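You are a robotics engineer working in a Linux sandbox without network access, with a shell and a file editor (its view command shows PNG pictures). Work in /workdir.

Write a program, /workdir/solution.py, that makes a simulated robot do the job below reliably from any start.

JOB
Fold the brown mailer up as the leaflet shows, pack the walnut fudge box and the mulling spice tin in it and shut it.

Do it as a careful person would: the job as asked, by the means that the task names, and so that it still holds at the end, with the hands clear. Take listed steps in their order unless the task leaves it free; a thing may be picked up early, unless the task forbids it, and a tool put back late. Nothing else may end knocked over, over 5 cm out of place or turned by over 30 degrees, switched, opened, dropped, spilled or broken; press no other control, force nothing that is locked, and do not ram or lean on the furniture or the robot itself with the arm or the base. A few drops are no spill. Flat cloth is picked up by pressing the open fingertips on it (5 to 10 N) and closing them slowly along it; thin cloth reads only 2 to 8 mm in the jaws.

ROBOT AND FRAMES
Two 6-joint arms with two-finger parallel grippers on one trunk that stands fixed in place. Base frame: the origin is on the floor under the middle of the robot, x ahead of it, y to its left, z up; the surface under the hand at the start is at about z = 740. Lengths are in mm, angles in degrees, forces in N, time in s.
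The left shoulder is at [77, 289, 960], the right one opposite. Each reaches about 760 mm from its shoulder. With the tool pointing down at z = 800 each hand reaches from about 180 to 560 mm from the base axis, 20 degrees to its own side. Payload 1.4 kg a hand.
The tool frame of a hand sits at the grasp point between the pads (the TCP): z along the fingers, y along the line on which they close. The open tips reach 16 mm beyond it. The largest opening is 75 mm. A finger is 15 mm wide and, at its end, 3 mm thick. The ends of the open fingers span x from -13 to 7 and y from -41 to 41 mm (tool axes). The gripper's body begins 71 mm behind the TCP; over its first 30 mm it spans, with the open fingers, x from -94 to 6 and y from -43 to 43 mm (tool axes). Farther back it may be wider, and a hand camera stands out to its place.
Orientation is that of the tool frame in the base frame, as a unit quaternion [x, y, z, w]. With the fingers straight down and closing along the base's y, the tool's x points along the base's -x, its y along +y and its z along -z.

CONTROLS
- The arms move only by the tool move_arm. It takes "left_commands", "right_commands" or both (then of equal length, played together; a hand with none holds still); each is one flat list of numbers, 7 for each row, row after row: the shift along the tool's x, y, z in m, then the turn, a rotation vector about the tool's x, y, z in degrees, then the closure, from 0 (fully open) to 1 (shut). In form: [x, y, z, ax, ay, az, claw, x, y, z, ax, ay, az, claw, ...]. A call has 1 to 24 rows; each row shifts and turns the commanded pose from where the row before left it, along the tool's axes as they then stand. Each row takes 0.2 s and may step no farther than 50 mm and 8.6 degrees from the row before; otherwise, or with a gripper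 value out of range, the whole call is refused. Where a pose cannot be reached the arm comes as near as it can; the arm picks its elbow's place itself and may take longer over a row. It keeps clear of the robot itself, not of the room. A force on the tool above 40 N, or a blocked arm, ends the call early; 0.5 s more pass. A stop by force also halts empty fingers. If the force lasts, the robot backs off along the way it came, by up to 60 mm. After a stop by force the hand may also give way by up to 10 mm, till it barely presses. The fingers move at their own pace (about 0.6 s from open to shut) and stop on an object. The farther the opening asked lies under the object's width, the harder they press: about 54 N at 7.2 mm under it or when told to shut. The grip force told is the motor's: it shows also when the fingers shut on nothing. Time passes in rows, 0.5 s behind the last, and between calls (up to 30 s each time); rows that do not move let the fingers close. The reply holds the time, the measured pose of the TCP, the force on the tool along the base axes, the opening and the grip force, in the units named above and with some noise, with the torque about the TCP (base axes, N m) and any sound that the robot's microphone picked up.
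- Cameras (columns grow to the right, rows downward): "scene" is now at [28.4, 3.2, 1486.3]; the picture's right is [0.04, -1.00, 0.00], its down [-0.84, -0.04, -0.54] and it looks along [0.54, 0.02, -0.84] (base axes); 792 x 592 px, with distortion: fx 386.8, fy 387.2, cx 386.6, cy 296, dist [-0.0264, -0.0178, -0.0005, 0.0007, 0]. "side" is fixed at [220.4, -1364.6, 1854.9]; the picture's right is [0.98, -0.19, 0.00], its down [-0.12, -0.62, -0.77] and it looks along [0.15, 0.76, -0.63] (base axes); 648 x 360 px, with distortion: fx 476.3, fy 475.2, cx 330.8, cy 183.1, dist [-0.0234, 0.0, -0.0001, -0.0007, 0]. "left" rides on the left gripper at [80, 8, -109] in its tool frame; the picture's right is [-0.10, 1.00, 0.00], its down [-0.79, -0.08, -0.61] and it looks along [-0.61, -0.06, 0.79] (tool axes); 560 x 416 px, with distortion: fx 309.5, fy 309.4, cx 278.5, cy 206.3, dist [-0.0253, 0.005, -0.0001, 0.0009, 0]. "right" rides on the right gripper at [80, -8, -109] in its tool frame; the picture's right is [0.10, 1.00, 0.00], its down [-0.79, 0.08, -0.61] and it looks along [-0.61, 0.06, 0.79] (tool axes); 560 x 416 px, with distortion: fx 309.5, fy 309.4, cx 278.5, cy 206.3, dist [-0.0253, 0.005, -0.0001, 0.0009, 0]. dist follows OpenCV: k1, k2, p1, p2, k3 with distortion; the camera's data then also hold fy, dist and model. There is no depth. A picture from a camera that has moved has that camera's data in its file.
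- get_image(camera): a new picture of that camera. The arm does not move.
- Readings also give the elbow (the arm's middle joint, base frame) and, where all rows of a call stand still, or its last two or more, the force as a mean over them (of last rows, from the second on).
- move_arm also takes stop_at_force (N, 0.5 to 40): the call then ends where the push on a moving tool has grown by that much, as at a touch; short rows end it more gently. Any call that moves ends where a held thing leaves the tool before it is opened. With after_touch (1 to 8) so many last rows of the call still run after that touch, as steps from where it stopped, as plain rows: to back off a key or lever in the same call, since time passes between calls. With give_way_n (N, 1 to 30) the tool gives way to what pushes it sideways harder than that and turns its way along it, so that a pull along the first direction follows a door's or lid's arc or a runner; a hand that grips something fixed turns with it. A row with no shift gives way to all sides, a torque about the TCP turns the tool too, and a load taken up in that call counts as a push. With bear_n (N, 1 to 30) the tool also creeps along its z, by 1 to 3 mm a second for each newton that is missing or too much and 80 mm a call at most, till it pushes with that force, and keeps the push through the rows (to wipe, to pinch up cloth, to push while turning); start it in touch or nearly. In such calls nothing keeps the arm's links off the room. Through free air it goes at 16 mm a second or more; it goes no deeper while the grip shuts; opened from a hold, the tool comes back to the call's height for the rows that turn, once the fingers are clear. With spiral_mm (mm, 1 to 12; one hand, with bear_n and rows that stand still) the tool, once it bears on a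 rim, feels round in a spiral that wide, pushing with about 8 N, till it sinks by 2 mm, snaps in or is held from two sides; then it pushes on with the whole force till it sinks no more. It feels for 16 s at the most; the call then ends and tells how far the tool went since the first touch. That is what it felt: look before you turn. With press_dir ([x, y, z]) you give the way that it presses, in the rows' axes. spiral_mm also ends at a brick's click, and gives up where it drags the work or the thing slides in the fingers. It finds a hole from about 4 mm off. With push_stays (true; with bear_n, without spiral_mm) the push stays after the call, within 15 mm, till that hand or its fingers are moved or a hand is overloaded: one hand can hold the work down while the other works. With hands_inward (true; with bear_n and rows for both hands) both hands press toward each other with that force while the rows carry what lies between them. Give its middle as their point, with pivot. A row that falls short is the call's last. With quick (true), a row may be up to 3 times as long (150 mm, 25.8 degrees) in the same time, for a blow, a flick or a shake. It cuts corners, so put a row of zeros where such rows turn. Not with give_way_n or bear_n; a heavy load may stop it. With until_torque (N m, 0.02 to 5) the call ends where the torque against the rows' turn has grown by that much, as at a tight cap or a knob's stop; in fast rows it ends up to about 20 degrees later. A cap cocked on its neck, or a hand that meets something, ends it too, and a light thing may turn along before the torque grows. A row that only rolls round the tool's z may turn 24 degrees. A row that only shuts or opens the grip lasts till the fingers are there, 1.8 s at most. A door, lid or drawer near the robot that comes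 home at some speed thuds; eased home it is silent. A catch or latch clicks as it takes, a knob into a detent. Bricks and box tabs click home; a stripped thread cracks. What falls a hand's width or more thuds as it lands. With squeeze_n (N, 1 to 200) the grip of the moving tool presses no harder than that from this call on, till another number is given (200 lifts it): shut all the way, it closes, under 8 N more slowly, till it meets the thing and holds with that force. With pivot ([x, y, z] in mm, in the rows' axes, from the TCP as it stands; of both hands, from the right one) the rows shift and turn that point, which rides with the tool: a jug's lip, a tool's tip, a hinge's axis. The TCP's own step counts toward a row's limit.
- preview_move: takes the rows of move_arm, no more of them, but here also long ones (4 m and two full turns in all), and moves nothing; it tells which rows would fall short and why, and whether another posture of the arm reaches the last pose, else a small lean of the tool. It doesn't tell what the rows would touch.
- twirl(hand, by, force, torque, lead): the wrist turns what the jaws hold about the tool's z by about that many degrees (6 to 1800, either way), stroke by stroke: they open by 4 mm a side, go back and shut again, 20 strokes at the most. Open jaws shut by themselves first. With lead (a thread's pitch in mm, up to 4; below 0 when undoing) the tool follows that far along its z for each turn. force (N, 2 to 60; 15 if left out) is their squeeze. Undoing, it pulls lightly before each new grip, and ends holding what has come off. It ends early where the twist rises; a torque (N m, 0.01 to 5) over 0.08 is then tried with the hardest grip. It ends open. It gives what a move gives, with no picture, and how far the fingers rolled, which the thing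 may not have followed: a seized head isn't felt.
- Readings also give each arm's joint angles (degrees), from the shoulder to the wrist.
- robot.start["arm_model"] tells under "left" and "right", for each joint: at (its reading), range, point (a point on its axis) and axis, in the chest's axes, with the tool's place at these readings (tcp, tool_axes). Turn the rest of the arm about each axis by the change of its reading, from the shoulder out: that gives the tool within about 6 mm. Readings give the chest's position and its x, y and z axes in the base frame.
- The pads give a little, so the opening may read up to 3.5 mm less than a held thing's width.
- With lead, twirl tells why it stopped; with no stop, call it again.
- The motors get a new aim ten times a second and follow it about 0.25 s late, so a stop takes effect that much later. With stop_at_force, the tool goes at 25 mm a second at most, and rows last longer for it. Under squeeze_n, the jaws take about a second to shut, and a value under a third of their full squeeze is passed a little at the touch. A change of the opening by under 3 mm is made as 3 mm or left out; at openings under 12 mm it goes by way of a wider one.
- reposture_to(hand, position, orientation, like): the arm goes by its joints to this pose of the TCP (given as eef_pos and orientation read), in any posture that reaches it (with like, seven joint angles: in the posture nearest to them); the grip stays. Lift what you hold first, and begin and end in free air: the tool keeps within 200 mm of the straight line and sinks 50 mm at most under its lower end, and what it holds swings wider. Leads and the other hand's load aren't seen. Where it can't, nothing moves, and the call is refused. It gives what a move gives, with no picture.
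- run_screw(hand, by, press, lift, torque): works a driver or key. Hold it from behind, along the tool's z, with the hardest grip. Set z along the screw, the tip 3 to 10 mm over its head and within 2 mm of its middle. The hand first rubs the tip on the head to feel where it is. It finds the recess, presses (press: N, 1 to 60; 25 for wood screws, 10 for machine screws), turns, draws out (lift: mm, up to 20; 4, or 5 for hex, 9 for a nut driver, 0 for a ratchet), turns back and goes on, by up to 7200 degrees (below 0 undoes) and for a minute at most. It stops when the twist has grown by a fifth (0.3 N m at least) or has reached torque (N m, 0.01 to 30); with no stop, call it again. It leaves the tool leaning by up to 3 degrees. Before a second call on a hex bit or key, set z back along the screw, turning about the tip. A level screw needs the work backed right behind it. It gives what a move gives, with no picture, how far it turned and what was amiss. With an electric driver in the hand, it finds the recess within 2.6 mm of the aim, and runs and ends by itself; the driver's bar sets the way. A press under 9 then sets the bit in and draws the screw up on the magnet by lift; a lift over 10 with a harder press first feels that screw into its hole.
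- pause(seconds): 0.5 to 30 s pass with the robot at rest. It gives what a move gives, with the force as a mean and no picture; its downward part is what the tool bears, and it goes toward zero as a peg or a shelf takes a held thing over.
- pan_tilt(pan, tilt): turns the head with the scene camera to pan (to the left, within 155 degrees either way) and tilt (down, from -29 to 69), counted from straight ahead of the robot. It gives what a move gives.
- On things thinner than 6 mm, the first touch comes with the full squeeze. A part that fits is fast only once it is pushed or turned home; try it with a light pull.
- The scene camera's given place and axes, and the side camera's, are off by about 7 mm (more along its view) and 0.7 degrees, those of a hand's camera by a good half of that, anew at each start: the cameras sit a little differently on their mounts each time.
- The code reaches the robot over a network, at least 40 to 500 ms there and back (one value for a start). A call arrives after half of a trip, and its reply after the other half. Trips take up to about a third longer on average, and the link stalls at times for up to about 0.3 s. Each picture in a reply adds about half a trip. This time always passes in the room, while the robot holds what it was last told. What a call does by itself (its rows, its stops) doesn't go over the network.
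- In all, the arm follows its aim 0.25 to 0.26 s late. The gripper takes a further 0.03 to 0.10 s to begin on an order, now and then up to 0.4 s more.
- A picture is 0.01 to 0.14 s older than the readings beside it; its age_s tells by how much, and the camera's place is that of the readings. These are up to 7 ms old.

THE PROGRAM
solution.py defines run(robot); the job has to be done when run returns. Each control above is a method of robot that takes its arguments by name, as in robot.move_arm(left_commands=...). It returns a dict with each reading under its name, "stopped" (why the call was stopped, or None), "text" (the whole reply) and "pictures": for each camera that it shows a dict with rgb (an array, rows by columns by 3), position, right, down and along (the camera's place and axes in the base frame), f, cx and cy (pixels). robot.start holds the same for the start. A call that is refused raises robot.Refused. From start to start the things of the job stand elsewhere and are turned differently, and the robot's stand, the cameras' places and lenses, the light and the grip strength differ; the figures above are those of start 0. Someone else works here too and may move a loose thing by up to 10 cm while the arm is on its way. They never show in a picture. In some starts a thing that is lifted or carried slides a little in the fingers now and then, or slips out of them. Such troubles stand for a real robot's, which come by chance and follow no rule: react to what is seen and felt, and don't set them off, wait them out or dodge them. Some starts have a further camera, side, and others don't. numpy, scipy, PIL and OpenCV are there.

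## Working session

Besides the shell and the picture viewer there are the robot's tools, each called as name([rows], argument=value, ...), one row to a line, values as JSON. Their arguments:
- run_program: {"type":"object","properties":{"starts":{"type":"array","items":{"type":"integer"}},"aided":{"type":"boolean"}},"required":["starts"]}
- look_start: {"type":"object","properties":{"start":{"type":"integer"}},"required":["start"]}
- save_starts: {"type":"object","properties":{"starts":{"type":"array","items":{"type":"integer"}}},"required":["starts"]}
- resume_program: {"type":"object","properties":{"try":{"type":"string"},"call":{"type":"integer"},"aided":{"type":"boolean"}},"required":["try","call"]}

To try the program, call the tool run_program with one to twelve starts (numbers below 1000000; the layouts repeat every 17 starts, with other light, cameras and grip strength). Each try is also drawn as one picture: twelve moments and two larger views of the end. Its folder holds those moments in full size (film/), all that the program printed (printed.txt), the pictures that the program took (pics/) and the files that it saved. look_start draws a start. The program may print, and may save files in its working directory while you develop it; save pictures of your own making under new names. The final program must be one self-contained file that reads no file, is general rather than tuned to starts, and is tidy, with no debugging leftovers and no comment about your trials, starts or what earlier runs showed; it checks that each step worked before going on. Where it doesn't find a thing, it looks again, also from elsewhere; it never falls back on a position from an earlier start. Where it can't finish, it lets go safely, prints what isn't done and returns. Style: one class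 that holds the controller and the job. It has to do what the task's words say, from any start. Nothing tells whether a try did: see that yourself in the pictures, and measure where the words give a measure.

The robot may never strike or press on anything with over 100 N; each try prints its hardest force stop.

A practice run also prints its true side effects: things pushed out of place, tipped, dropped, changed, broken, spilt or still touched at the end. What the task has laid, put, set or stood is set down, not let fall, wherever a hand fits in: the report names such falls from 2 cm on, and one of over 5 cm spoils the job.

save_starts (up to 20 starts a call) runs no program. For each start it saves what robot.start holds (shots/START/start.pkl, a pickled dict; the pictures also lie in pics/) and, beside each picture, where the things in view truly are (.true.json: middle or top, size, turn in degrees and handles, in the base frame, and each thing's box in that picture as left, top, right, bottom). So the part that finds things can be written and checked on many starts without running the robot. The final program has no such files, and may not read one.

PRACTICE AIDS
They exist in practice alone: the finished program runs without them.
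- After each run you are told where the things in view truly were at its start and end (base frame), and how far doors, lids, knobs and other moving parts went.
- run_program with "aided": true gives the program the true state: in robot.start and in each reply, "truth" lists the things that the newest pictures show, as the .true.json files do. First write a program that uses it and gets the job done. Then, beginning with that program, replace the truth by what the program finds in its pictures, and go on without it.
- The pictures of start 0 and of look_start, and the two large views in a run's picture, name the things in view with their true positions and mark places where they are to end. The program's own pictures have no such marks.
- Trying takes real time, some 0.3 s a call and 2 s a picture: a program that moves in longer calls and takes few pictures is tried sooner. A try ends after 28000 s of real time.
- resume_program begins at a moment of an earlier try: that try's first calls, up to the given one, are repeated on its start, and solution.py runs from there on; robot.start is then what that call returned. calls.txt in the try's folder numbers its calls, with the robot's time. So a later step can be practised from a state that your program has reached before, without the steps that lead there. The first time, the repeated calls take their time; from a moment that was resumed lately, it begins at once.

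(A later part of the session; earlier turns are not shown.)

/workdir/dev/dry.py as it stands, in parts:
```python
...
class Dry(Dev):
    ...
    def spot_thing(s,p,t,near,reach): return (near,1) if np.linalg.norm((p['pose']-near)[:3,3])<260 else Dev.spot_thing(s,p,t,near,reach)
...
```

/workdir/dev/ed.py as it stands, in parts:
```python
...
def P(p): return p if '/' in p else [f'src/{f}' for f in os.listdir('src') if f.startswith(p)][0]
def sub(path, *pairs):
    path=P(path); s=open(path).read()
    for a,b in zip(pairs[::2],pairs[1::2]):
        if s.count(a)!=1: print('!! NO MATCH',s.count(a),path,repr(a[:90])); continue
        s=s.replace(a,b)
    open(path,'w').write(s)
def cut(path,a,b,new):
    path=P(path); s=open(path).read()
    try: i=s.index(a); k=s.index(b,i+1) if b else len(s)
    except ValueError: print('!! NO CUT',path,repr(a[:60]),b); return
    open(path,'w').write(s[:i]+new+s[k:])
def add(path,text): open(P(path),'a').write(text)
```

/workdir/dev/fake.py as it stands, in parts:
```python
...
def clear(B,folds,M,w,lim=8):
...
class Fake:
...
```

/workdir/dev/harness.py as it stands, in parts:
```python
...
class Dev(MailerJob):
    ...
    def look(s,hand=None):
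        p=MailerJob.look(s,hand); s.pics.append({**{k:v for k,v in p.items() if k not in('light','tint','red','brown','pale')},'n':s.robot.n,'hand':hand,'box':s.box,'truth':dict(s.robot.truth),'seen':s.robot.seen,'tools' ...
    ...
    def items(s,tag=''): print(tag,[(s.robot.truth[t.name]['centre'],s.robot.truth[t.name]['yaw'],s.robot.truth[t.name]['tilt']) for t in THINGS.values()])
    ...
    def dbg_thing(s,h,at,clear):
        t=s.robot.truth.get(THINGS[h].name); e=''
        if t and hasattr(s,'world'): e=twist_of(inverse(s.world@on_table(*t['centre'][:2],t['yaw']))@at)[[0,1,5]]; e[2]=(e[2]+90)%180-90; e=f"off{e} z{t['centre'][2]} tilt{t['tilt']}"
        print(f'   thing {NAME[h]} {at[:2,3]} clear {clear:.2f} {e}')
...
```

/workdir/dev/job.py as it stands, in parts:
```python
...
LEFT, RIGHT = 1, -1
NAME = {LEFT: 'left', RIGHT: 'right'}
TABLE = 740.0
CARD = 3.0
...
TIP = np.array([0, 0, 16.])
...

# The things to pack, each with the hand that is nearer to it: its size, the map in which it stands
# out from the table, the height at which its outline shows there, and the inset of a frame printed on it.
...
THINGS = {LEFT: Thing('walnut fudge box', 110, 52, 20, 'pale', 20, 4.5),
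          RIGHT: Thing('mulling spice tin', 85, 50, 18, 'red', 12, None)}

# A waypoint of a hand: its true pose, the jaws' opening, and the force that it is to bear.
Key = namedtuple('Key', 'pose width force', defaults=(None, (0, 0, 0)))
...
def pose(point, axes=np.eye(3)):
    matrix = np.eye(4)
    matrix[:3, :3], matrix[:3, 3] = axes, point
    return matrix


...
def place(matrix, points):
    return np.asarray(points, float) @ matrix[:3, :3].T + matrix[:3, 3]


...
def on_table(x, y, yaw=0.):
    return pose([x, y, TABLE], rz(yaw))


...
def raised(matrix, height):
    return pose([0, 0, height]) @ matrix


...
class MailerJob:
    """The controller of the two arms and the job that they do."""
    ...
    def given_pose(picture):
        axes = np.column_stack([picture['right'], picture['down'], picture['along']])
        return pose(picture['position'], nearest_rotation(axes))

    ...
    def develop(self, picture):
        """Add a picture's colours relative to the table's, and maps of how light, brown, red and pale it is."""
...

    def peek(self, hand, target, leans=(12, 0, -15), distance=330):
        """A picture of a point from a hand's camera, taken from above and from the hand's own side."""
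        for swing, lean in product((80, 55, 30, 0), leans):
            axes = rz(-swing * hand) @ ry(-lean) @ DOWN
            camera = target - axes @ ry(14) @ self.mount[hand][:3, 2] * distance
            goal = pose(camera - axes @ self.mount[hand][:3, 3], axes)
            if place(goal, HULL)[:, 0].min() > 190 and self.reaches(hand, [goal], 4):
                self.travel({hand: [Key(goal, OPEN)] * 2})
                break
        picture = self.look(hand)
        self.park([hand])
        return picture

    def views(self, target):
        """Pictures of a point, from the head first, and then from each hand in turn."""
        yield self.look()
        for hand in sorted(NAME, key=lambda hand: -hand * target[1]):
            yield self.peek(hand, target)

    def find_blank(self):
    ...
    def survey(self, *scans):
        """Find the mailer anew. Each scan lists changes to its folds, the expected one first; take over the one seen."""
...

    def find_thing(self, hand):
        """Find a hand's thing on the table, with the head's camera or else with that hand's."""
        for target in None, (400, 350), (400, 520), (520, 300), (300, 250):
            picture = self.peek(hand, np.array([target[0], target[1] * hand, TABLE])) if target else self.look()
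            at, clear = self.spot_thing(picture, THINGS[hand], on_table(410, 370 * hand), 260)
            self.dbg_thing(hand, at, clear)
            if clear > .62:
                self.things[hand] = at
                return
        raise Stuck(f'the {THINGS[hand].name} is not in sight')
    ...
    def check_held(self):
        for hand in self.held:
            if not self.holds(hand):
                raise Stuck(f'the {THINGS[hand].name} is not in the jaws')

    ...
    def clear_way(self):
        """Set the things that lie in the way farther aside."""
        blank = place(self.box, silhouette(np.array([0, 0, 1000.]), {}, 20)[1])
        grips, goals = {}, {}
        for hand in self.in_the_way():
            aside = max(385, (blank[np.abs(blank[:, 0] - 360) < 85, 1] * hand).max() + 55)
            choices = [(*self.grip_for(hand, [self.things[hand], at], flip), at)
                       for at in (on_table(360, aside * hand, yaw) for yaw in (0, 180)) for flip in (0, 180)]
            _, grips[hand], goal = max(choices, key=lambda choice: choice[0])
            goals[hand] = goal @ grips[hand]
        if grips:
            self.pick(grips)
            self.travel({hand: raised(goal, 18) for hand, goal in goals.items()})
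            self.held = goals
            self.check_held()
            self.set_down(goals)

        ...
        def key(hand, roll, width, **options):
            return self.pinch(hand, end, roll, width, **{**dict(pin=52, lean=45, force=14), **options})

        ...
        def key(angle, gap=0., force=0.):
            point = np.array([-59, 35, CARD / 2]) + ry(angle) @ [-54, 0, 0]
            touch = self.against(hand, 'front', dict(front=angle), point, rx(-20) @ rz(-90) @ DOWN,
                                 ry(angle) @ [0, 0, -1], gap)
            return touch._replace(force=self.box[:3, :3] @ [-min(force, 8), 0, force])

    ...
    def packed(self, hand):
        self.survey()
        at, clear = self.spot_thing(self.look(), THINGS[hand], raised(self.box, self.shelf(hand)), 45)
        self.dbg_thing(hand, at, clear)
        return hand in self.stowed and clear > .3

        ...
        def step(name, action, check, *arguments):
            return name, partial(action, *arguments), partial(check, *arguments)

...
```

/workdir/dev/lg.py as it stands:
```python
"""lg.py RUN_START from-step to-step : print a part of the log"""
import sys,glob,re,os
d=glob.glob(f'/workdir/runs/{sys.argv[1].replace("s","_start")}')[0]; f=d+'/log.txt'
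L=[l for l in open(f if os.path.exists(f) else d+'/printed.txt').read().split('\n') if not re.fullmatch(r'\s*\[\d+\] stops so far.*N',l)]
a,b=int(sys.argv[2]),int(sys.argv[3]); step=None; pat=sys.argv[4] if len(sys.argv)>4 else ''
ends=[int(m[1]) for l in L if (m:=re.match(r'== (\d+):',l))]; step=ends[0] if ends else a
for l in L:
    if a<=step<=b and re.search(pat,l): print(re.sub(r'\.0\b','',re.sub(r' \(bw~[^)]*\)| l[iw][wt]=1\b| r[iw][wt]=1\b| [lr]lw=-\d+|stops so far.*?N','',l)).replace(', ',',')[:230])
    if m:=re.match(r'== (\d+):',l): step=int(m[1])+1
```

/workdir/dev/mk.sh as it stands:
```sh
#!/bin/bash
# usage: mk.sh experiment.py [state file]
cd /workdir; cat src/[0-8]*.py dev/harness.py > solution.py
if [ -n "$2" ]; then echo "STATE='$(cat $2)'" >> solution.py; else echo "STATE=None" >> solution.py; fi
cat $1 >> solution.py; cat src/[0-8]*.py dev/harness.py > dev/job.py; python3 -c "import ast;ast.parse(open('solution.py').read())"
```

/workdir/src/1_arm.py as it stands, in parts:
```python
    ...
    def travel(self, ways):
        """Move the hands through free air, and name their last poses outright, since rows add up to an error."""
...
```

```bash
cd /workdir; cat src/7_lid.py src/8_job.py; cat dev/harness.py dev/full.py
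```

```text
    # ---------------------------------------------------------------- packing and shutting

    def top_key(self, hand, lift=0., down=0., forward=0.):
        """The waypoint with one fingertip on a side wall's top, and the other just outside that wall."""
        return self.fork_key(hand, -10, 94.5, 66 + lift, 36, 8, 9, (-forward, 0, down))

    def hold_top(self, hand):
        self.approach({hand: [pose([0, 60 * hand, 0]) @ self.top_key(hand, 60).pose, self.top_key(hand, 12)]})
        self.settle([hand])
        self.move({hand: [self.top_key(hand, 1), self.top_key(hand, -.5, 22)]}, 4)
        self.dbg('top', [hand])

    def leave_top(self, hand):
        self.move({hand: self.top_key(hand, 4)}, 5)
        self.move({hand: pose([0, 70 * hand, 0]) @ self.top_key(hand, 50).pose}, 25)

    @staticmethod
    def shelf(hand):
        """The height at which a hand's thing lies in the mailer: the left one on the floor, the right one on top of it."""
        return CARD + (THINGS[LEFT].height if hand == RIGHT else 0)

    def pack(self, hand):
        """Set the hand's thing down in the middle of the mailer.

        Its front edge comes down first, because the wrist has to lean away from the upright lid."""
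        self.stowed.discard(hand)
        self.find_thing(hand)
        half, height = THINGS[hand].width / 2, self.shelf(hand)
        tilted = self.box @ pose([12 - half, 0, height], ry(-15)) @ pose([half, 0, 0])
        _, grip, goal = max(((*self.grip_for(hand, [self.things[hand], at], flip), at) for at, flip in
                             ((tilted @ pose([0, 0, 0], rz(flip - 90 * hand)), flip) for flip in (0, 180))),
                            key=lambda entry: entry[0])
        self.pick({hand: grip})

        def key(back, aside, lift):
            return self.box @ pose([-back, aside * hand, lift]) @ inverse(self.box) @ goal @ grip

        self.approach({hand: [raised(self.key[hand].pose, 15), key(35, 230, 45 - height)]})
        self.check_held()
        self.travel({hand: [key(33, 175, 88 - height), key(25, 0, 85 - height)]})
        self.check_held()
        self.move({hand: [key(9, 0, 35), key(2, 0, 10)]}, 12)
        self.settle([hand])
        self.move({hand: key(0, 0, -1)}, 4)
        self.dbg('set', [hand])
        self.check_held()
        self.stowed.add(hand)
        self.hold([hand], 3, THINGS[hand].width + 7)
        self.held = {}
        self.move({hand: [key(5, 0, 20), key(20, 0, 80 - height), key(35, 150, 110 - height)]}, 18)

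    def packed(self, hand):
        self.survey()
        at, clear = self.spot_thing(self.look(), THINGS[hand], raised(self.box, self.shelf(hand)), 45)
        self.dbg_thing(hand, at, clear)
        return hand in self.stowed and clear > .3

    def wing_key(self, hand, angle, gap=0., push=0.):
        """The waypoint with the shut fingers against a wing's outside, low down and near its end.

        The lid gives way to the push: forward at first, and backward at the end."""
        lid = self.folds['lid', 0]
        folds = dict(back=90, lid=np.interp(angle, [0, 25, 55, 95, 160], [lid, lid + 7, lid + 7, lid / 2, -7]), wing=angle)
        frame = panel_frames({('back', 0): 90, ('lid', 0): folds['lid'], ('wing', LEFT): angle})['wing', LEFT]
        axes = rz(np.interp(angle, [0, 160], [0, 45])) @ rx(-60) @ rz(-5) @ DOWN
        return self.against(hand, 'wing', folds, place(frame, [163, 126, 0]), axes, -frame[:3, 2], gap,
                            push * (1 + angle / 100))

    def fold_wing(self, hand):
        """Sweep a wing round almost to the lid, so that it stays a little more than square to it."""
        self.steady(-hand)
        start = self.wing_key(hand, -12, 11)
        outside = start._replace(pose=self.box @ pose([0, 40 * hand, 10]) @ inverse(self.box) @ start.pose)
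        self.travel({hand: [outside._replace(pose=pose([-70, 40 * hand, 0]) @ outside.pose), outside]})
        self.move({hand: [start] + [self.wing_key(hand, angle, push=2.1) for angle in range(10, 161, 10)]}, 11)
        self.dbg(f'wing {self.trail(hand):.0f}', [hand])
        if self.trail(hand) > 16:
            raise Stuck('the fingers have jammed on the wing')
        self.robot.pause(seconds=7)
        loose = [self.wing_key(hand, angle, (160 - angle) / 10) for angle in range(145, 69, -15)]
        self.move({hand: loose + [self.box @ pose([0, 60 * hand, 20]) @ inverse(self.box) @ loose[-1].pose]}, 15)
        self.dbg('loose', [hand])
        self.park([hand])
        self.let_go(-hand)

    def wing_in(self, side):
        self.survey([{('wing', side): angle} for angle in (96, -10, 20, 45, 65)], self.lid_scan())
        return self.folds['wing', side] > 75

    @staticmethod
    def lid_scan():
        return [{('lid', 0): angle} for angle in (0, -6, 6, 12, 18, 24, 30)]

    def tuck_clamp(self, roll, lid, width, back=0.):
        """The waypoint with the left hand level, and the end of the tuck flap between its jaws."""
        frame = panel_frames({('back', 0): 90, ('lid', 0): lid, ('tuck', 0): roll - lid})['tuck', 0]
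        axes = ry(-roll) @ rx(-90) @ rz(-90) @ DOWN
        return Key(self.spot(LEFT, place(frame, [266 + back, 61 + back / 4, CARD / 2]), axes), width)

    def fold_tuck(self):
        """Roll the tuck flap well past square in the jaws; what the wrist's range lacks, the lid makes up by leaning back."""
        self.steady(RIGHT, (40, -75, 0))
        lid = self.folds['lid', 0]
        roll = lid + self.folds['tuck', 0]
        most = next((angle for angle in range(110, 96, -2) if self.reaches(LEFT, [self.tuck_clamp(angle, -10, 0).pose], 3)), 96)
        self.travel({LEFT: [self.tuck_clamp(roll, lid, 44, back) for back in (110, 70)]})
        self.move({LEFT: self.tuck_clamp(roll, lid, 44, 42)}, 15)
        self.settle([LEFT])
        self.move({LEFT: self.tuck_clamp(roll, lid, 44)}, 10)
        self.dbg('round', [LEFT])
        self.hold([LEFT], 4, 0, squeeze_n=25)
        self.dbg('clamped', [LEFT])
        self.move({LEFT: [self.tuck_clamp(*stage, 0) for stage in np.linspace((roll, lid), (most, most - 117), 10)]}, 8)
        self.dbg(f'rolled {most}')
        self.robot.pause(seconds=8)
        self.move({LEFT: self.tuck_clamp(85, -4, 0)}, 8)
        self.move({LEFT: [self.tuck_clamp(78, -3, 20), *[self.tuck_clamp(68, -2, 40)] * 2]}, 5, squeeze_n=200)
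        self.dbg('loose', [LEFT])
        self.move({LEFT: self.tuck_clamp(68, -2, 40, 60)}, 18)
        self.park([LEFT])
        self.let_go(RIGHT)

    def tuck_bent(self):
        self.survey([{('tuck', 0): angle} for angle in (66, 0, 20, 40)], self.lid_scan())
        return self.folds['tuck', 0] > 55

    def ridge_key(self, hand, lid, tuck, tilt, push=0., press=0., radius=32, gap=0., slack=OPEN):
        """The waypoint with the front finger on the tuck flap, and the rear one on the lid or short of it by the slack."""
        frames = panel_frames({('back', 0): 90, ('lid', 0): lid, ('tuck', 0): tuck})
        front, inward = place(frames['tuck', 0], [236 + radius, -30, -gap]), frames['lid', 0][:3, 2]
        span = (place(frames['lid', 0], [200, 0, 0]) - front) @ inward / (ry(-tilt)[:, 0] @ inward)
        width = min(abs(span) + (-1 if press else slack), OPEN)
        axes = ry(-tilt) @ rx(-np.interp(lid, [0, 45], [35, 27])) @ rz(-90) @ DOWN
        goal = self.spot(hand, front, axes, [5, -width / 2, 16])
        return Key(goal, width, self.box[:3, :3] @ (-push * frames['tuck', 0][:3, 2] - press * inward))

    def lid_key(self, hand, lid, radius, tilt, force=0., gap=0.):
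        """The waypoint with the rear one of the open fingers on the lid."""
        rear = place(panel_frames({('back', 0): 90, ('lid', 0): lid})['lid', 0], [122 + radius, -25, -gap])
        goal = self.spot(hand, rear, ry(-tilt) @ rx(-27) @ rz(-90) @ DOWN, [5, 25, 16])
        return Key(goal, 50, (0, 0, force))

    def tuck_in(self, hand):
        """Bend the tuck flap toward the lid, take their ridge between the fingers, and steer it in behind the front wall."""
        def go(*stages, pull, step, **options):
            way = [self.ridge_key(hand, max(lid, ajar - tuck / 12), tuck, *rest, **options) for lid, tuck, *rest in stages]
            self.move({hand: way, -hand: holding._replace(force=self.box[:3, :3] @ [-pull, 0, 22])}, step)
            self.dbg(f'{stages[-1][0]}/{stages[-1][1]} {self.trail(hand):.0f}')
            if self.reply[NAME[hand] + '_grasp_force'] > 25:
                raise Stuck('the fingers have slipped off the tuck flap')
            if self.trail(hand) > 24:
                self.folds.update({('wing', side): 70 for side in NAME})
                raise Stuck('the wings do not go in')
            self.box = pose((place(self.where(-hand), TIP) - anchor) * [1, 0, 0]) @ box

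        holding, box, anchor = self.key[-hand], self.box, place(self.where(-hand), TIP)
        ajar = min(self.folds['lid', 0], 55)
        start = self.ridge_key(hand, ajar, 66, 14, gap=12)
        self.travel({hand: [start._replace(pose=raised(start.pose, 35))]})
        self.move({hand: start}, 11, squeeze_n=200)
        self.settle([hand])
        go((0, 67, 12), (9, 78, 8, 1.2), (18, 92, 6, 2.2), (25, 106, 6, 3), pull=1, step=8)
        go((29, 111, 6, 3.3), pull=2, step=4, slack=4)
        go((38, 113, 11, 3.3, 1.5), (48, 113, 16, 3.5, 2), pull=2, step=5)
        go((56, 114, 18, 3.7, 2.5), (63, 114, 20, 4, 3), pull=2, step=4)
        go((68, 112, 22, 3.8, 3.8), pull=2, step=4)
        go((73, 108, 19, 3, 5, 26), (77, 102, 15, 2, 6, 18), pull=1, step=3)

    def shut(self):
        """Tuck the flap in unless it is in already, and press the lid down till its crease has set."""
        for hand in NAME:
            if self.folds['wing', hand] < 75:
                self.attempt(f'fold the {NAME[hand]} wing', partial(self.fold_wing, hand), partial(self.wing_in, hand))
        lid = self.folds['lid', 0]
        self.hold_top(RIGHT)
        if lid < 68:
            self.tuck_in(LEFT)
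            self.move({LEFT: [self.lid_key(LEFT, 79, 73, 6, 6), self.lid_key(LEFT, 83, 88, 2, 6)]}, 5)
        else:
            self.travel({LEFT: [self.lid_key(LEFT, lid, 92, 2, 0, gap) for gap in (70, 15)]})
        self.dbg('83')
        self.move({LEFT: [self.lid_key(LEFT, 86, 100, 0, 7), self.lid_key(LEFT, 90, 102, 0, 12, -1)]}, 5)
        self.dbg('shut')
        if self.trail(LEFT) > 20:
            raise Stuck('the lid does not go down')
        self.leave_top(RIGHT)
        self.robot.pause(seconds=10)
        self.move({LEFT: [self.lid_key(LEFT, 90, 102, 0, 0, gap) for gap in (2, 12)]}, 4)
        self.dbg('off', [LEFT])
        self.move({LEFT: self.lid_key(LEFT, 90, 102, 0, 0, 70)}, 20)

    def is_shut(self):
        """Seen from the head, a half open lid hides within the mailer's outline; so look from the side too."""
        lids = [{('lid', 0): 90, ('tuck', 0): 90}] + [{('lid', 0): lid, ('tuck', 0): 66} for lid in range(0, 61, 10)]
        lids += [{('lid', 0): lid, ('tuck', 0): 178 - lid} for lid in (72, 78, 84)]
        self.survey(lids)
        self.folds.update(self.best_folds(self.peek(LEFT, place(self.box, [0, 0, 80]), (40, 25)), lids))
        self.dbg_note(f"lid {self.folds['lid', 0]} {((self.dbg_costs - self.dbg_costs[0]) / 1000).round(1)[[1, -3, -2, -1]]}")
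        return self.folds['lid', 0] > 85

    # ---------------------------------------------------------------- the job

    def withdraw(self):
        """Put down what the hands carry, let go of the card, and draw the hands clear."""
        def draw_back(hand):
            self.rebase(hand)
            start = self.key[hand].pose
            if start[2, 3] < TABLE + 210:
                self.hold([hand], 3, min(OPEN, self.opening(hand) + 20))
                self.move({hand: raised(start @ pose([0, 0, -45]), 10)}, 12)
                self.move({hand: raised(self.key[hand].pose, 50)}, 20)

        def put_back(hand, goal):
            start = self.key[hand].pose
            self.travel({hand: [raised(start, max(0, TABLE + 110 - start[2, 3])), raised(goal, 40)]})
            self.set_down({hand: goal})

        moves = [partial(put_back, hand, goal) for hand, goal in self.held.items() if self.holds(hand)]
        for move in moves + [partial(draw_back, hand) for hand in NAME] + [partial(self.park, [hand]) for hand in NAME]:
            with suppress(Stuck):
                move()
        self.held = {}

    def steps(self):
        """The job's steps, each with what does it and what tells that it is done."""
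        def step(name, action, check, *arguments):
            return name, partial(action, *arguments), partial(check, *arguments)

        return [
            *(step(f'measure the {NAME[hand]} arm', self.calibrate, self.calibrated, hand) for hand in NAME),
            step('clear the way', self.clear_way, lambda: not self.in_the_way()),
            step('lay the blank square', self.slide, self.lies_square),
            *(step(f'raise the {wall} wall', self.raise_wall, self.wall_stands, wall) for wall in ('back', 'front')),
            *(step(f'fold the {NAME[hand]} ears in', self.fold_ears, self.ears_in, hand) for hand in NAME),
            *(step(f'lock the {NAME[hand]} side wall', self.fold_side, self.side_locked, hand) for hand in (RIGHT, LEFT)),
            step('press the side walls home', self.seat_tops, lambda: self.side_locked(LEFT)),
            *(step(f'pack the {THINGS[hand].name}', self.pack, self.packed, hand) for hand in NAME),
            step('fold the tuck flap', self.fold_tuck, self.tuck_bent),
            *(step(f'fold the {NAME[hand]} wing', self.fold_wing, self.wing_in, hand) for hand in NAME),
            step('shut the lid', self.shut, self.is_shut)]

    def attempt(self, name, action, check):
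        """Do a step, and do it again till it is seen to be done."""
        for _ in range(TRIES):
            try:
                action()
                self.park()
            except Stuck as reason:
                print(f'{name}: {reason}')
                self.withdraw()
            if check():
                return
        raise Stuck(f'it did not work in {TRIES} tries')

    def run(self):
        steps = self.steps()
        try:
            self.park()
            self.find_blank()
            while steps:
                self.attempt(*steps[0])
                steps.pop(0)
            print('The mailer is folded, packed and shut.')
        except Stuck as reason:
            self.withdraw()
            print(f"Stopped, because {reason}. Not done: {', '.join(step[0] for step in steps)}.")


# ======================================================================== DEV
import pickle, base64, time, zlib
np.set_printoptions(precision=1, suppress=True, linewidth=170)
say=print
def to_file():
    f=open('log.txt','w'); globals()['print']=lambda *a,**k: say(*a,**k,file=f,flush=True)
class Spy:
    def __init__(s, robot, n=0):
        s.t=0; s.r=robot; s.start=robot.start; s.n=n; s.truth={}; s.seen=[]; s.Refused=robot.Refused; s.note(robot.start)
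    def note(s,r):
        for t in r.get('truth') or []: s.truth[t['name'].replace('brown mailer ','')]=t
        s.seen=[t['name'].replace('brown mailer ','') for t in r.get('truth') or []]; s.t=r.get('time_s',getattr(s,'t',0))
    def __getattr__(s,name):
        def call(**kw):
            r=getattr(s.r,name)(**kw); s.n+=1; s.note(r)
            odd=[l for l in r['text'].split('\n') if l and not any(l.startswith(x) for x in ('time_s','left_','right_','chest','head','left joints','right joints'))]
            odd=[re.sub(r'\(the readings.*|; the commanded.*|the force on the tool passed its limit','',l) for l in odd if not l.startswith('stops so far')]
            if odd and name!='get_image': print('  [%d]'%s.n,' | '.join(odd)[:200])
            return r
        return call
class Dev(MailerJob):
    def __init__(s, robot, state=None):
        s.pics=[]
        if state is None: MailerJob.__init__(s, Spy(robot))
        else:
            d=pickle.loads(zlib.decompress(base64.b64decode(state))); s.robot=Spy(robot,d.pop('_n')); s.robot.truth={**d.pop('_truth'),**s.robot.truth}; s.stowed=set(); s.things={}; s.heard=''; s.folds={}; s.__dict__.update(d); s.key={h:Key(*k) for h,k in s.key.items()}; s.reply=robot.start
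    def mark(s,name):
        s.hold([LEFT],1)
        d={k:v for k,v in s.__dict__.items() if k not in('robot','reply','pics') and not k.startswith('dbg')}; d['key']={h:tuple(k) for h,k in s.key.items()}; d['_n']=s.robot.n; d['_truth']=s.robot.truth
        open(f'state_{name}.txt','w').write(base64.b64encode(zlib.compress(pickle.dumps(d))).decode()); print(f'== {name}: call {s.robot.n} t={s.robot.t} cpu={time.process_time():.0f}')
    def look(s,hand=None):
        p=MailerJob.look(s,hand); s.pics.append({**{k:v for k,v in p.items() if k not in('light','tint','red','brown','pale')},'n':s.robot.n,'hand':hand,'box':s.box,'truth':dict(s.robot.truth),'seen':s.robot.seen,'tools':{h:(s.where(h),s.opening(h)) for h in NAME},'q':{h:s.motors(h) for h in NAME}}); return p
    def dump(s): pickle.dump(s.pics,open('pics.pkl','wb'))
    def show(s,h,tag=''):
        W=inverse(s.box)@s.where(h); K=inverse(s.box)@s.key[h].pose
        print(f'{s.robot.n} {tag} {NAME[h][0]} tip',place(W,TIP),'err',place(W,TIP)-place(K,TIP),'rot',turn_of(W[:3,:3]@K[:3,:3].T),'F',s.felt(h),'w',s.opening(h),'g',s.reply[NAME[h]+'_grasp_force'])
    def angles(s,tag=''):
        ab=lambda n:''.join(w[0] for w in n.split()) if ' ' in n else n
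        m=s.robot.truth.get('brown mailer'); last=s.__dict__.setdefault('dbg_last',{}); out=[]
        b=np.array([*m['centre'][:2],m['yaw']+90,m['tilt']])
        if 'box' not in last or np.abs(b-last['box']).max()>=2: last['box']=b; out.append('box'+str(b.round().astype(int).tolist()))
        for n,t in sorted(s.robot.truth.items()):
            if 'now' in t and n in s.robot.seen and abs(t['now']-last.get(n,0))>=2: last[n]=t['now']; out.append(f"{ab(n)}={t['now']:.0f}")
        print(s.robot.n,tag,' '.join(out),end=' ')
    def true_box(s):
        if type(s.robot.r).__name__=='Fake' and s.box is not None: return s.box
        m=s.robot.truth['brown mailer']; return pose([m['centre'][0],m['centre'][1],TABLE],rz(m['yaw']+90))
    def true_things(s):
        for h,t in THINGS.items():
            m=s.robot.truth[t.name]; s.things[h]=pose([*m['centre'][:2],TABLE],rz(m['yaw']))
    def items(s,tag=''): print(tag,[(s.robot.truth[t.name]['centre'],s.robot.truth[t.name]['yaw'],s.robot.truth[t.name]['tilt']) for t in THINGS.values()])
    def dbg(s,tag,hands=(LEFT,RIGHT)):
        if s.has_truth(): s.angles(tag)
        else: print(s.robot.n,tag,end='')
        B=inverse(getattr(s,'world',np.eye(4))@s.true_box() if s.has_truth() else s.box)
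        print('|',' '.join(f"{NAME[h][0]}"+'/'.join(str([round(x) if i<2 else round(x,1) for i,x in enumerate(place(B@s.where(h),[5,k*(s.opening(h)/2+1.2),16]).tolist())]) for k in ((1,-1) if s.opening(h)>8 else (0,)))+f" F{s.felt(h).round().astype(int).tolist()} w{s.opening(h):.0f} g{s.reply[NAME[h]+'_grasp_force']:.0f}" for h in hands).replace(', ',','))
    def dbg_drift(s,h,after=False):
        if not after: s.dbg_was=s.reading(h); return
        d=twist_of(inverse(s.dbg_was)@s.reading(h)); e=twist_of(inverse(s.command[h])@s.reading(h))
        if np.linalg.norm(d[:3])>3 or np.linalg.norm(d[3:])>1 or np.linalg.norm(e[:3])>7: print('   drift',NAME[h],d.round(1).tolist(),'left',round(np.linalg.norm(e[:3]),1))
    def dbg_note(s,t): print('  ',t)
    def has_truth(s): return 'brown mailer' in s.robot.truth
    def dbg_off(s,box):
        if not s.has_truth(): return ''
        T=s.true_box()
        if not hasattr(s,'world'): s.world=pose((box[:3,3]-T[:3,3]))
        return 'off'+str(twist_of(inverse(s.world@T)@box)[[0,1,5]])
    def dbg_survey(s,p,fitted,share):
        f=' '.join(f"{''.join(w[0] for w in k[0].split()) if ' ' in k[0] else k[0]}{' LR'[k[1]].strip()}={v:.0f}" for k,v in s.folds.items() if abs(v)>=1 and k[0] not in('top','inner'))
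        new=[w for w in f.split() if w not in getattr(s,'dbg_f','').split()]; s.dbg_f=f
        if s.has_truth(): s.angles('true')
        print(f'survey {share:.2f} {s.dbg_off(s.box)}',*new)
    def dbg_thing(s,h,at,clear):
        t=s.robot.truth.get(THINGS[h].name); e=''
        if t and hasattr(s,'world'): e=twist_of(inverse(s.world@on_table(*t['centre'][:2],t['yaw']))@at)[[0,1,5]]; e[2]=(e[2]+90)%180-90; e=f"off{e} z{t['centre'][2]} tilt{t['tilt']}"
        print(f'   thing {NAME[h]} {at[:2,3]} clear {clear:.2f} {e}')
    def attempt(s,name,action,check):
        print('##',name)
        if getattr(s,'dbg_in',0): return MailerJob.attempt(s,name,action,check)
        s.tries=0; s.dbg_in=1
        def act():
            s.tries+=1
            if s.tries>s.most: raise SystemExit
            action()
        MailerJob.attempt(s,name,act,check); s.dbg_in=0; s.done+=1; s.log.append(f"{s.done}:{s.tries}"); s.mark(str(s.done))
    def go(s,last=99,most=3):
        s.most=most
        try:
            if not hasattr(s,'done'): s.done=0; s.log=[]; s.park(); s.find_blank(); print('blank',s.box[:2,3],twist_of(s.scene_fix),s.dbg_off(s.box))
            for step in s.steps()[s.done:last]: s.attempt(*step)
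        except Stuck as e: print('STUCK',e)
        except SystemExit: print('GAVE UP')
        except Exception: import traceback; say(traceback.format_exc()[-600:])
        s.dump(); print('LOG',' '.join(s.log),'t',s.robot.t); say('LOG',' '.join(x for x in s.log if not x.endswith(':1')),'done',s.done,'t',s.robot.t)
def run(robot):
    to_file(); Dev(robot,STATE).go()
```

```bash
cd /workdir; python3 dev/lg.py 071s23 12 13 | cut -c1-200 | head -40; grep -h "left the tool\|slid" runs/0[67]*/log.txt | grep -v "slid " | cut -c1-160 | sed 's/\[[0-9]*\]//' | sort | uniq -c | sort -rn | head -8; cat dev/ed.py; python3 -c "import pyflakes; print('pyflakes ok')"
```

```text
## pack the walnut fudge box
   thing left [361. 379.] clear 0.92 off[ 4.  -4.  -1.2] z750 tilt0
   thing left [361. 384.] clear 0.92 off[ 4.   1.  -1.2] z750 tilt0
376 set  | l[36,7,23.5]/[-15,7,9.8] F[0,2,0] w51 g10
381 true  survey 0.89 off[ 2.4 -0.3 -0.4]
   thing left [414.4   4.8] clear 1.00 off[ 1.2 -1.6 -0.8] z753 tilt0
== 12: call 383 t=666.3 cpu=38
## pack the mulling spice tin
   thing right [ 357. -382.] clear 0.89 off[ 0. -2.  0.] z749 tilt0
   thing right [ 360. -385.] clear 0.92 off[-3.   1.   1.4] z749 tilt0
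  [393] stopped in row 7 (right hand): the held thing left the tool
pack the mulling spice tin: the mulling spice tin is not in the jaws
404 true  survey 0.89 off[ 2.4 -0.3 -0.4]
   thing right [356.4  42.7] clear 0.09 off[-128.8 -373.4  -58.7] z749 tilt0
   thing right [ 370. -350.] clear 0.83 off[-0.7 -1.9  0.3] z749 tilt0
   thing right [ 373. -350.] clear 0.66 off[-3.5 -0.8 -4. ] z749 tilt0
422 set  | r[-13,-7,28.6]/[37,-7,42.2] F[-1,0,0] w50 g9
428 true  survey 0.86 off[ 2.4 -0.4 -0.5]
   thing right [412.4   2.6] clear 0.60 off[-1.7 -2.6  5.8] z772 tilt0
== 13: call 430 t=728.5 cpu=41
     19    stopped in row 3 (left hand): the held thing left the tool
     10    stopped in row 6 (left hand): the held thing left the tool
      8    stopped in row 6 (right hand): the held thing left the tool
      7    stopped in row 4 (left hand): the held thing left the tool
      6    stopped in row 11 (left hand): the held thing left the tool
      4    stopped in row 3 (right hand): the held thing left the tool
      3    stopped in row 1 (right hand): the held thing left the tool
      2    stopped in row 11 (right hand): the held thing left the tool
"""helpers for edits: sub(path, old, new, ...), cut(path, from, to, new), add(path, text); failures are reported, not fatal"""
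import os; os.chdir('/workdir')
def P(p): return p if '/' in p else [f'src/{f}' for f in os.listdir('src') if f.startswith(p)][0]
def sub(path, *pairs):
    path=P(path); s=open(path).read()
    for a,b in zip(pairs[::2],pairs[1::2]):
        if s.count(a)!=1: print('!! NO MATCH',s.count(a),path,repr(a[:90])); continue
        s=s.replace(a,b)
    open(path,'w').write(s)
def cut(path,a,b,new):
    path=P(path); s=open(path).read()
    try: i=s.index(a); k=s.index(b,i+1) if b else len(s)
    except ValueError: print('!! NO CUT',path,repr(a[:60]),b); return
    open(path,'w').write(s[:i]+new+s[k:])
def add(path,text): open(P(path),'a').write(text)Traceback (most recent call last):
  File "<string>", line 1, in <module>
    import pyflakes; print('pyflakes ok')
    ^^^^^^^^^^^^^^^
ModuleNotFoundError: No module named 'pyflakes'
```

```bash
cd /workdir; grep -n "THINGS\|self.things\|stowed\|doubted" src/*.py dev/harness.py dev/dry.py dev/fake.py | cut -c1-170; grep -h "thing .* z7[57][23]" runs/071*/log.txt | awk '{print $2, $(NF-6), $(NF-5), $(NF-4)}' | tr '\n' ';'; ls shots | tr '\n' ' '; cat dev/dry.py | head -70
```

```text
src/0_head.py:64:THINGS = {LEFT: Thing('walnut fudge box', 110, 52, 20, 'pale', 20, 4.5),
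src/1_arm.py:20:        self.things, self.held, self.doubted, self.stowed = {}, {}, set(), set()
src/2_see.py:238:            at, clear = self.spot_thing(picture, THINGS[hand], on_table(410, 370 * hand), 260)
src/2_see.py:241:                self.things[hand] = at
src/2_see.py:243:        raise Stuck(f'the {THINGS[hand].name} is not in sight')
src/4_things.py:16:            return raised(self.things[hand] @ grips[hand] @ pose([back, 0, 0]), height)
src/4_things.py:20:            at, clear = self.spot_thing(self.look(hand), THINGS[hand], self.things[hand], 45)
src/4_things.py:22:            if clear > .35 and apart(at, self.things[hand]) < 45:
src/4_things.py:23:                self.things[hand] = at
src/4_things.py:24:            elif hand not in self.doubted:
src/4_things.py:25:                self.doubted.add(hand)
src/4_things.py:26:                raise Stuck(f'the {THINGS[hand].name} is not where it was')
src/4_things.py:27:            self.doubted.discard(hand)
src/4_things.py:37:        return abs(self.opening(hand) - THINGS[hand].width + 1) < 5
src/4_things.py:42:                raise Stuck(f'the {THINGS[hand].name} is not in the jaws')
src/4_things.py:54:        for hand, thing in THINGS.items():
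src/4_things.py:56:            corners = place(self.things[hand], grid([-.5, .5], [-.5, .5], [0]) * [thing.length, thing.width, 0])
src/4_things.py:66:            choices = [(*self.grip_for(hand, [self.things[hand], at], flip), at)
src/7_lid.py:21:        return CARD + (THINGS[LEFT].height if hand == RIGHT else 0)
src/7_lid.py:27:        self.stowed.discard(hand)
src/7_lid.py:29:        half, height = THINGS[hand].width / 2, self.shelf(hand)
src/7_lid.py:31:        _, grip, goal = max(((*self.grip_for(hand, [self.things[hand], at], flip), at) for at, flip in
src/7_lid.py:48:        self.stowed.add(hand)
src/7_lid.py:49:        self.hold([hand], 3, THINGS[hand].width + 7)
src/7_lid.py:55:        at, clear = self.spot_thing(self.look(), THINGS[hand], raised(self.box, self.shelf(hand)), 45)
src/7_lid.py:57:        return hand in self.stowed and clear > .3
src/8_job.py:38:            *(step(f'pack the {THINGS[hand].name}', self.pack, self.packed, hand) for hand in NAME),
dev/harness.py:28:            d=pickle.loads(zlib.decompress(base64.b64decode(state))); s.robot=Spy(robot,d.pop('_n')); s.robot.truth={**d.pop('_truth'),**s.robot.truth};
dev/harness.py:51:        for h,t in THINGS.items():
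dev/harness.py:53:    def items(s,tag=''): print(tag,[(s.robot.truth[t.name]['centre'],s.robot.truth[t.name]['yaw'],s.robot.truth[t.name]['tilt']) for t in THINGS.values(
dev/harness.py:76:        t=s.robot.truth.get(THINGS[h].name); e=''
dev/dry.py:8:        Fake.__init__(s,n); s.folds={}; T={t['name']:t for t in s.truth}; s.things={h:on_table(*T[t.name]['centre'][:2],T[t.name]['yaw']) for h,t in THINGS.i
dev/dry.py:18:        for hh,t in THINGS.items(): faces.append((place(s.things[hh],np.array([[-1,-1,1],[-1,1,1],[1,1,1],[1,-1,1]])*[t.length/2,t.width/2,t.level]),(200,20
left 1.00 off[ 0.8;right 0.59 off[ 2.7;left 1.00 off[ 2.6;right 0.55 off[-1.8 -1.9;left clear 1.00 off[-1.2;right 0.66 off[1.2 6.2;left 1.00 off[-0.8 0.5;right clear 0.61 off[-0.2;left clear 1.00 off[-2.5;right clear 0.68 off[-2.2;left 1.00 off[ 1.2;right clear 0.60 off[-1.7;left clear 1.00 off[-1.7;right clear 0.68 off[-0.4;left clear 1.00 off[-2.4;right clear 0.63 off[0.6;0 1 10 11 12 13 14 15 16 2 3 4 5 6 7 8 9 """dry run of the whole flow on a fake robot whose world follows the plan: python3 dry.py N [first step] [-v]"""
from fake import *
import io,contextlib
def side(h): return side_folds(h,90,90,90)
AFTER={5:{('back',0):66},6:{('front',0):85},7:{('back ear',1):88,('front ear',1):88},8:{('back ear',-1):88,('front ear',-1):88,('back',0):60},9:{**side(-1),('back',0):89,('front',0):89},10:side(1),14:{('tuck',0):66},15:{('wing',1):94},16:{('wing',-1):94},17:{('lid',0):90,('tuck',0):90}}
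class World(Fake):
    def __init__(s,n):
        Fake.__init__(s,n); s.folds={}; T={t['name']:t for t in s.truth}; s.things={h:on_table(*T[t.name]['centre'][:2],T[t.name]['yaw']) for h,t in THINGS.items()}; s.start.pop('truth'); s.truth=None; s.low=1e9
    def pan_tilt(s,pan,tilt): return s.reply()
    def get_image(s,camera):
        p=dict(s.start['pictures'][camera]); h={'left':1,'right':-1}.get(camera)
        if h:
            C=s.k.true_pose(h,s.q[h])@s.k.mount[h]; p.update(position=C[:3,3],right=C[:3,0],down=C[:3,1],along=C[:3,2])
        C=s.k.given_pose(p); im=np.zeros_like(p['rgb']); im[:]=(150,155,135); faces=[]
        for k,F in panel_frames(s.folds).items():
            o=panel_corners(*k)
            for z in (0,3) if F[2,2]<.99 else (3,): faces.append((place(s.B@F,np.c_[o,o[:,0]*0+z]),np.array([205,165,110])*(.45+.55*abs(F[:3,2]@unit([.2,.3,.9]))),0))
        for hh,t in THINGS.items(): faces.append((place(s.things[hh],np.array([[-1,-1,1],[-1,1,1],[1,1,1],[1,-1,1]])*[t.length/2,t.width/2,t.level]),(200,200,185) if hh>0 else (170,30,30),-30*(s.folds.get(('lid',0),0)<45)))
        for o,col,b in sorted(faces,key=lambda f:-np.linalg.norm(f[0].mean(0)-C[:3,3])-f[2]):
            o=np.vstack([a+(b-a)*np.linspace(0,1,8)[:,None] for a,b in zip(o,np.roll(o,-1,0))])
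            cv2.fillPoly(im,[(s.k.project(p,o,C).clip(-3e3,3e3)*16).astype(np.int32)],tuple(int(c) for c in col),cv2.LINE_AA,4)
        if h:
            for n,pt in hand_parts(s.w[h])[:10]: cv2.fillConvexPoly(im,cv2.convexHull((s.k.project(p,pt,s.k.mount[h])*16).astype(np.int32)),(50,50,50),cv2.LINE_AA,4)
        p['rgb']=im; s.last=im; return dict(pictures={camera:p},text='',stopped=None)
class Dry(Dev):
    def holds(s,hand): return True
    def spot_thing(s,p,t,near,reach): return (near,1) if np.linalg.norm((p['pose']-near)[:3,3])<260 else Dev.spot_thing(s,p,t,near,reach)
    def show(s,*a): pass
    def dbg_off(s,*a): return ''
    done=-1
    def dbg(s,tag,*a):
        s.heard='click'
        if tag in('up','deeper','top'): s.reply.update(left_width=56,right_width=56,left_grasp_force=9,right_grasp_force=9)
    def mark(s,name): print('  t',round(W.t),'cpu',round(time.process_time()))
    def calibrate(s,hand):
        if '-c' in sys.argv: return Dev.calibrate(s,hand)
        s.miss[hand]=1
    def set_down(s,goals):
        Dev.set_down(s,goals)
        for h,g in goals.items(): W.things[h]=on_table(g[0,3],g[1,3])
    def look(s,hand=None):
        if s.done in(6,7,8,9) and s.key[1].width+s.key[-1].width==0 or s.done in (6,): W.B=s.box
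        return MailerJob.look(s,hand)
    def attempt(s,name,action,check):
        def act():
            action(); W.B=s.box if s.done>2 else W.B; W.folds.update(AFTER.get(s.done+1,{}))
            if s.done+1 in(12,13): h=1 if s.done==11 else -1; W.things[h]=s.box@pose([12,0,s.shelf(h)],rz(90))
        Dev.attempt(s,name,act,check)
if __name__=='__main__':
    import os; os.chdir('/workdir/tmp')
    for n in eval(sys.argv[1]) if ',' in sys.argv[1] or '(' in sys.argv[1] else [int(sys.argv[1])]:
        W=World(n); j=Dry(W); out=io.StringIO()
        with contextlib.redirect_stdout(sys.stdout if '-v' in sys.argv else out):
            j.park(); j.find_blank(); j.done=0; j.log=[]; j.go()
        L=out.getvalue().split('\n'); print(n,*[l for l in L if l and not l.startswith(('  ','##'))],'sim',round(W.t),sep=' | ')
```

```bash
cd /workdir/dev; cat > /tmp/e.py <<'EOF'
from ed import *
import re
cut('0','# The things to pack, each','# A waypoint of a hand','''# The things to pack, the lower one first: each with its size, the map in which it stands out from
# the table, the height at which its outline shows there, and the inset of a frame printed on it.
Thing = namedtuple('Thing', 'name length width height look level frame')
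FUDGE = Thing('walnut fudge box', 110, 52, 20, 'pale', 20, 4.5)
TIN = Thing('mulling spice tin', 85, 50, 18, 'red', 12, None)

''')
sub('1',"        self.things, self.held, self.doubted, self.stowed = {}, {}, set(), set()\n",
"        self.cargo, self.lying, self.held, self.stowed, self.doubted = {}, {}, {}, {}, set()\n")
for p in '2','4','7':
    s=open(P(p)).read()
    s=s.replace('THINGS[hand]','self.cargo[hand]').replace('self.things[hand]','self.lying[hand]').replace('THINGS.items()','self.cargo.items()')
    open(P(p),'w').write(s)
sub('2','''    def find_thing(self, hand):''','''    def share_things(self):
        """Give each thing to the hand on whose side it shows."""
        picture = self.look()
        self.cargo = max(({LEFT: FUDGE, RIGHT: TIN}, {LEFT: TIN, RIGHT: FUDGE}), key=lambda cargo: sum(
            self.spot_thing(picture, thing, on_table(410, 370 * hand), 260)[1] ** 3 for hand, thing in cargo.items()))

    def find_thing(self, hand):''',
"def peek(self, hand, target, leans=(12, 0, -15), distance=330):","def peek(self, hand, target, leans=(12, 0, -15), distance=330):",
"            yield self.peek(hand, target)\n","            yield self.peek(hand, target, distance=400)\n")
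sub('4','''        """Set the things that lie in the way farther aside."""
''','''        """Set the things that lie in the way farther aside."""
        self.share_things()
''')
cut('7','    @staticmethod\n    def shelf','        half, height','''    @staticmethod
    def shelf(thing):
        """The height at which a thing lies in the mailer: the fudge box on the floor, and the tin on top of it."""
        return CARD + (FUDGE.height if thing is TIN else 0)

    def hand_for(self, thing):
        return LEFT if self.cargo[LEFT] is thing else RIGHT

    def pack(self, thing):
        """Set a thing down in the middle of the mailer.

        Its front edge comes down first, because the wrist has to lean away from the upright lid."""
        hand = self.hand_for(thing)
        self.stowed.pop(thing, None)
        self.find_thing(hand)
''')
sub('7',"self.cargo[hand].width / 2, self.shelf(hand)","thing.width / 2, self.shelf(thing)",
'''        self.check_held()
        self.travel({hand: [key(33''','''        self.check_held()
        self.stowed[thing] = 'on its way'
        self.travel({hand: [key(33''',
"self.stowed.add(hand)","self.stowed[thing] = 'set down'",
"self.cargo[hand].width + 7","thing.width + 7")
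cut('7','    def packed','    def wing_key','''    def packed(self, thing):
        """Whether a thing shows in the mailer and, if it has slipped from the jaws on its way there, nowhere else."""
        self.survey()
        if thing not in self.stowed:
            return False
        if self.stowed[thing] == 'on its way':
            with suppress(Stuck):
                self.find_thing(self.hand_for(thing))
                return False
        inside = raised(self.box, self.shelf(thing))
        self.dbg_thing(self.hand_for(thing), *self.spot_thing(self.look(), thing, inside, 45))
        return any(self.spot_thing(picture, thing, inside, 45)[1] > .3 for picture in self.views(inside[:3, 3]))

''')
sub('8',"step(f'pack the {THINGS[hand].name}', self.pack, self.packed, hand) for hand in NAME","step(f'pack the {thing.name}', self.pack, self.packed, thing) for thing in (FUDGE, TIN)")
sub('dev/harness.py',"say=print\n","say=print; THINGS={LEFT:FUDGE,RIGHT:TIN}\n","s.stowed=set(); s.things={};","s.lying={};","s.__dict__.update(d);","s.__dict__.update(d); s.cargo=dict(THINGS); s.stowed={};",
"s.things[h]=pose([*m['centre']","s.lying[h]=pose([*m['centre']")
sub('dev/dry.py',"s.shelf(h)","s.shelf(THINGS[h])")
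EOF
PYTHONPATH=. python3 /tmp/e.py; cd /workdir; dev/mk.sh dev/full.py; cd dev; cat > /tmp/t.py <<'EOF'
from fake import *
for n in range(17):
    f=Fake(n); j=MailerJob(f); p=dict(f.start['pictures']['scene']); p['pose']=j.given_pose(p); p=j.develop(p)
    print(n,[round(j.spot_thing(p,t,on_table(410,370*h),260)[1],2) for h,t in ((1,FUDGE),(-1,TIN),(1,TIN),(-1,FUDGE))],end='; ')
j.look=lambda h=None:None; j.park=lambda *a:None
got=[]; j.travel=lambda w: got.append([np.round(place(k[0].pose,TIP)).tolist() for k in w.values()])
for t in (400,0),(330,60),(470,-75),(300,-80),(450,160):
    got.clear()
    for h in 1,-1: j.peek(h,np.array([*t,TABLE]),distance=400)
    print(t,got)
EOF
PYTHONPATH=. python3 /tmp/t.py; timeout 500 python3 dry.py 4 | cut -c1-600
```

```text
4 | survey 0.99  | survey 0.99  | survey 0.99  | survey 0.99  | survey 0.99  back=65 | survey 0.96  front=87 | survey 0.97  front=92 back=64 feL=88 beL=88 | survey 0.97  back=66 feR=88 beR=88 | survey 0.96  front=89 back=89 outerR=90 | survey 0.97  outerL=90 | survey 0.97  | survey 0.97  | survey 0.97  | survey 0.86  tuck=66 | survey 0.94  wingL=96 | survey 0.89  wingR=96 | survey 0.95  lid=90 tuck=90 | LOG 1:1 2:1 3:1 4:1 5:1 6:1 7:1 8:1 9:1 10:1 11:1 12:1 13:1 14:1 15:1 16:1 17:1 t 702.2 | LOG  done 17 t 702.2 | sim | 702Traceback (most recent call last):
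  File "/tmp/t.py", line 1, in <module>
    from fake import *
  File "/workdir/dev/fake.py", line 2, in <module>
    from job import *
  File "/workdir/dev/job.py", line 12, in <module>
    import cv2
ModuleNotFoundError: No module named 'cv2'
```

```bash
cd /workdir/dev; echo $PYTHONPATH; cp /tmp/t.py ./t_share.py; python3 t_share.py 2>&1 | tail -12 | cut -c1-900
```

```text
0 [np.float32(0.6), np.float32(0.89), np.float32(0.09), np.float32(0.56)]; 1 [np.float32(0.88), np.float32(0.65), np.float32(0.05), np.float32(0.53)]; 2 [np.float32(0.42), np.float32(0.87), np.float32(0.26), np.float32(0.32)]; 3 [np.float32(0.7), np.float32(0.69), np.float32(0.4), np.float32(0.48)]; 4 [np.float32(0.88), np.float32(0.82), np.float32(0.06), np.float32(0.58)]; 5 [np.float32(0.9), np.float32(0.61), np.float32(0.44), np.float32(0.7)]; 6 [np.float32(0.89), np.float32(0.84), np.float32(0.32), np.float32(0.56)]; 7 [np.float32(0.81), np.float32(0.88), np.float32(0.06), np.float32(0.31)]; 8 [np.float32(0.88), np.float32(0.54), np.float32(-0.02), np.float32(0.65)]; 9 [np.float32(0.88), np.float32(0.87), np.float32(0.34), np.float32(0.4)]; 10 [np.float32(0.81), np.float32(0.92), np.float32(0.17), np.float32(0.64)]; 11 [np.float32(0.78), np.float32(0.92), np.float32(0.06), np.float32
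(330, 60) [[[323.0, 189.0, 960.0]], [[323.0, -68.0, 958.0]]]
(470, -75) [[[409.0, 39.0, 960.0]], [[463.0, -203.0, 958.0]]]
(300, -80) [[[293.0, 49.0, 960.0]], [[293.0, -208.0, 958.0]]]
(450, 160) [[[443.0, 289.0, 960.0]]]
```

```bash
cd /workdir; rm dev/t_share.py; dev/mk.sh dev/full.py
```

```text
(no output)
```

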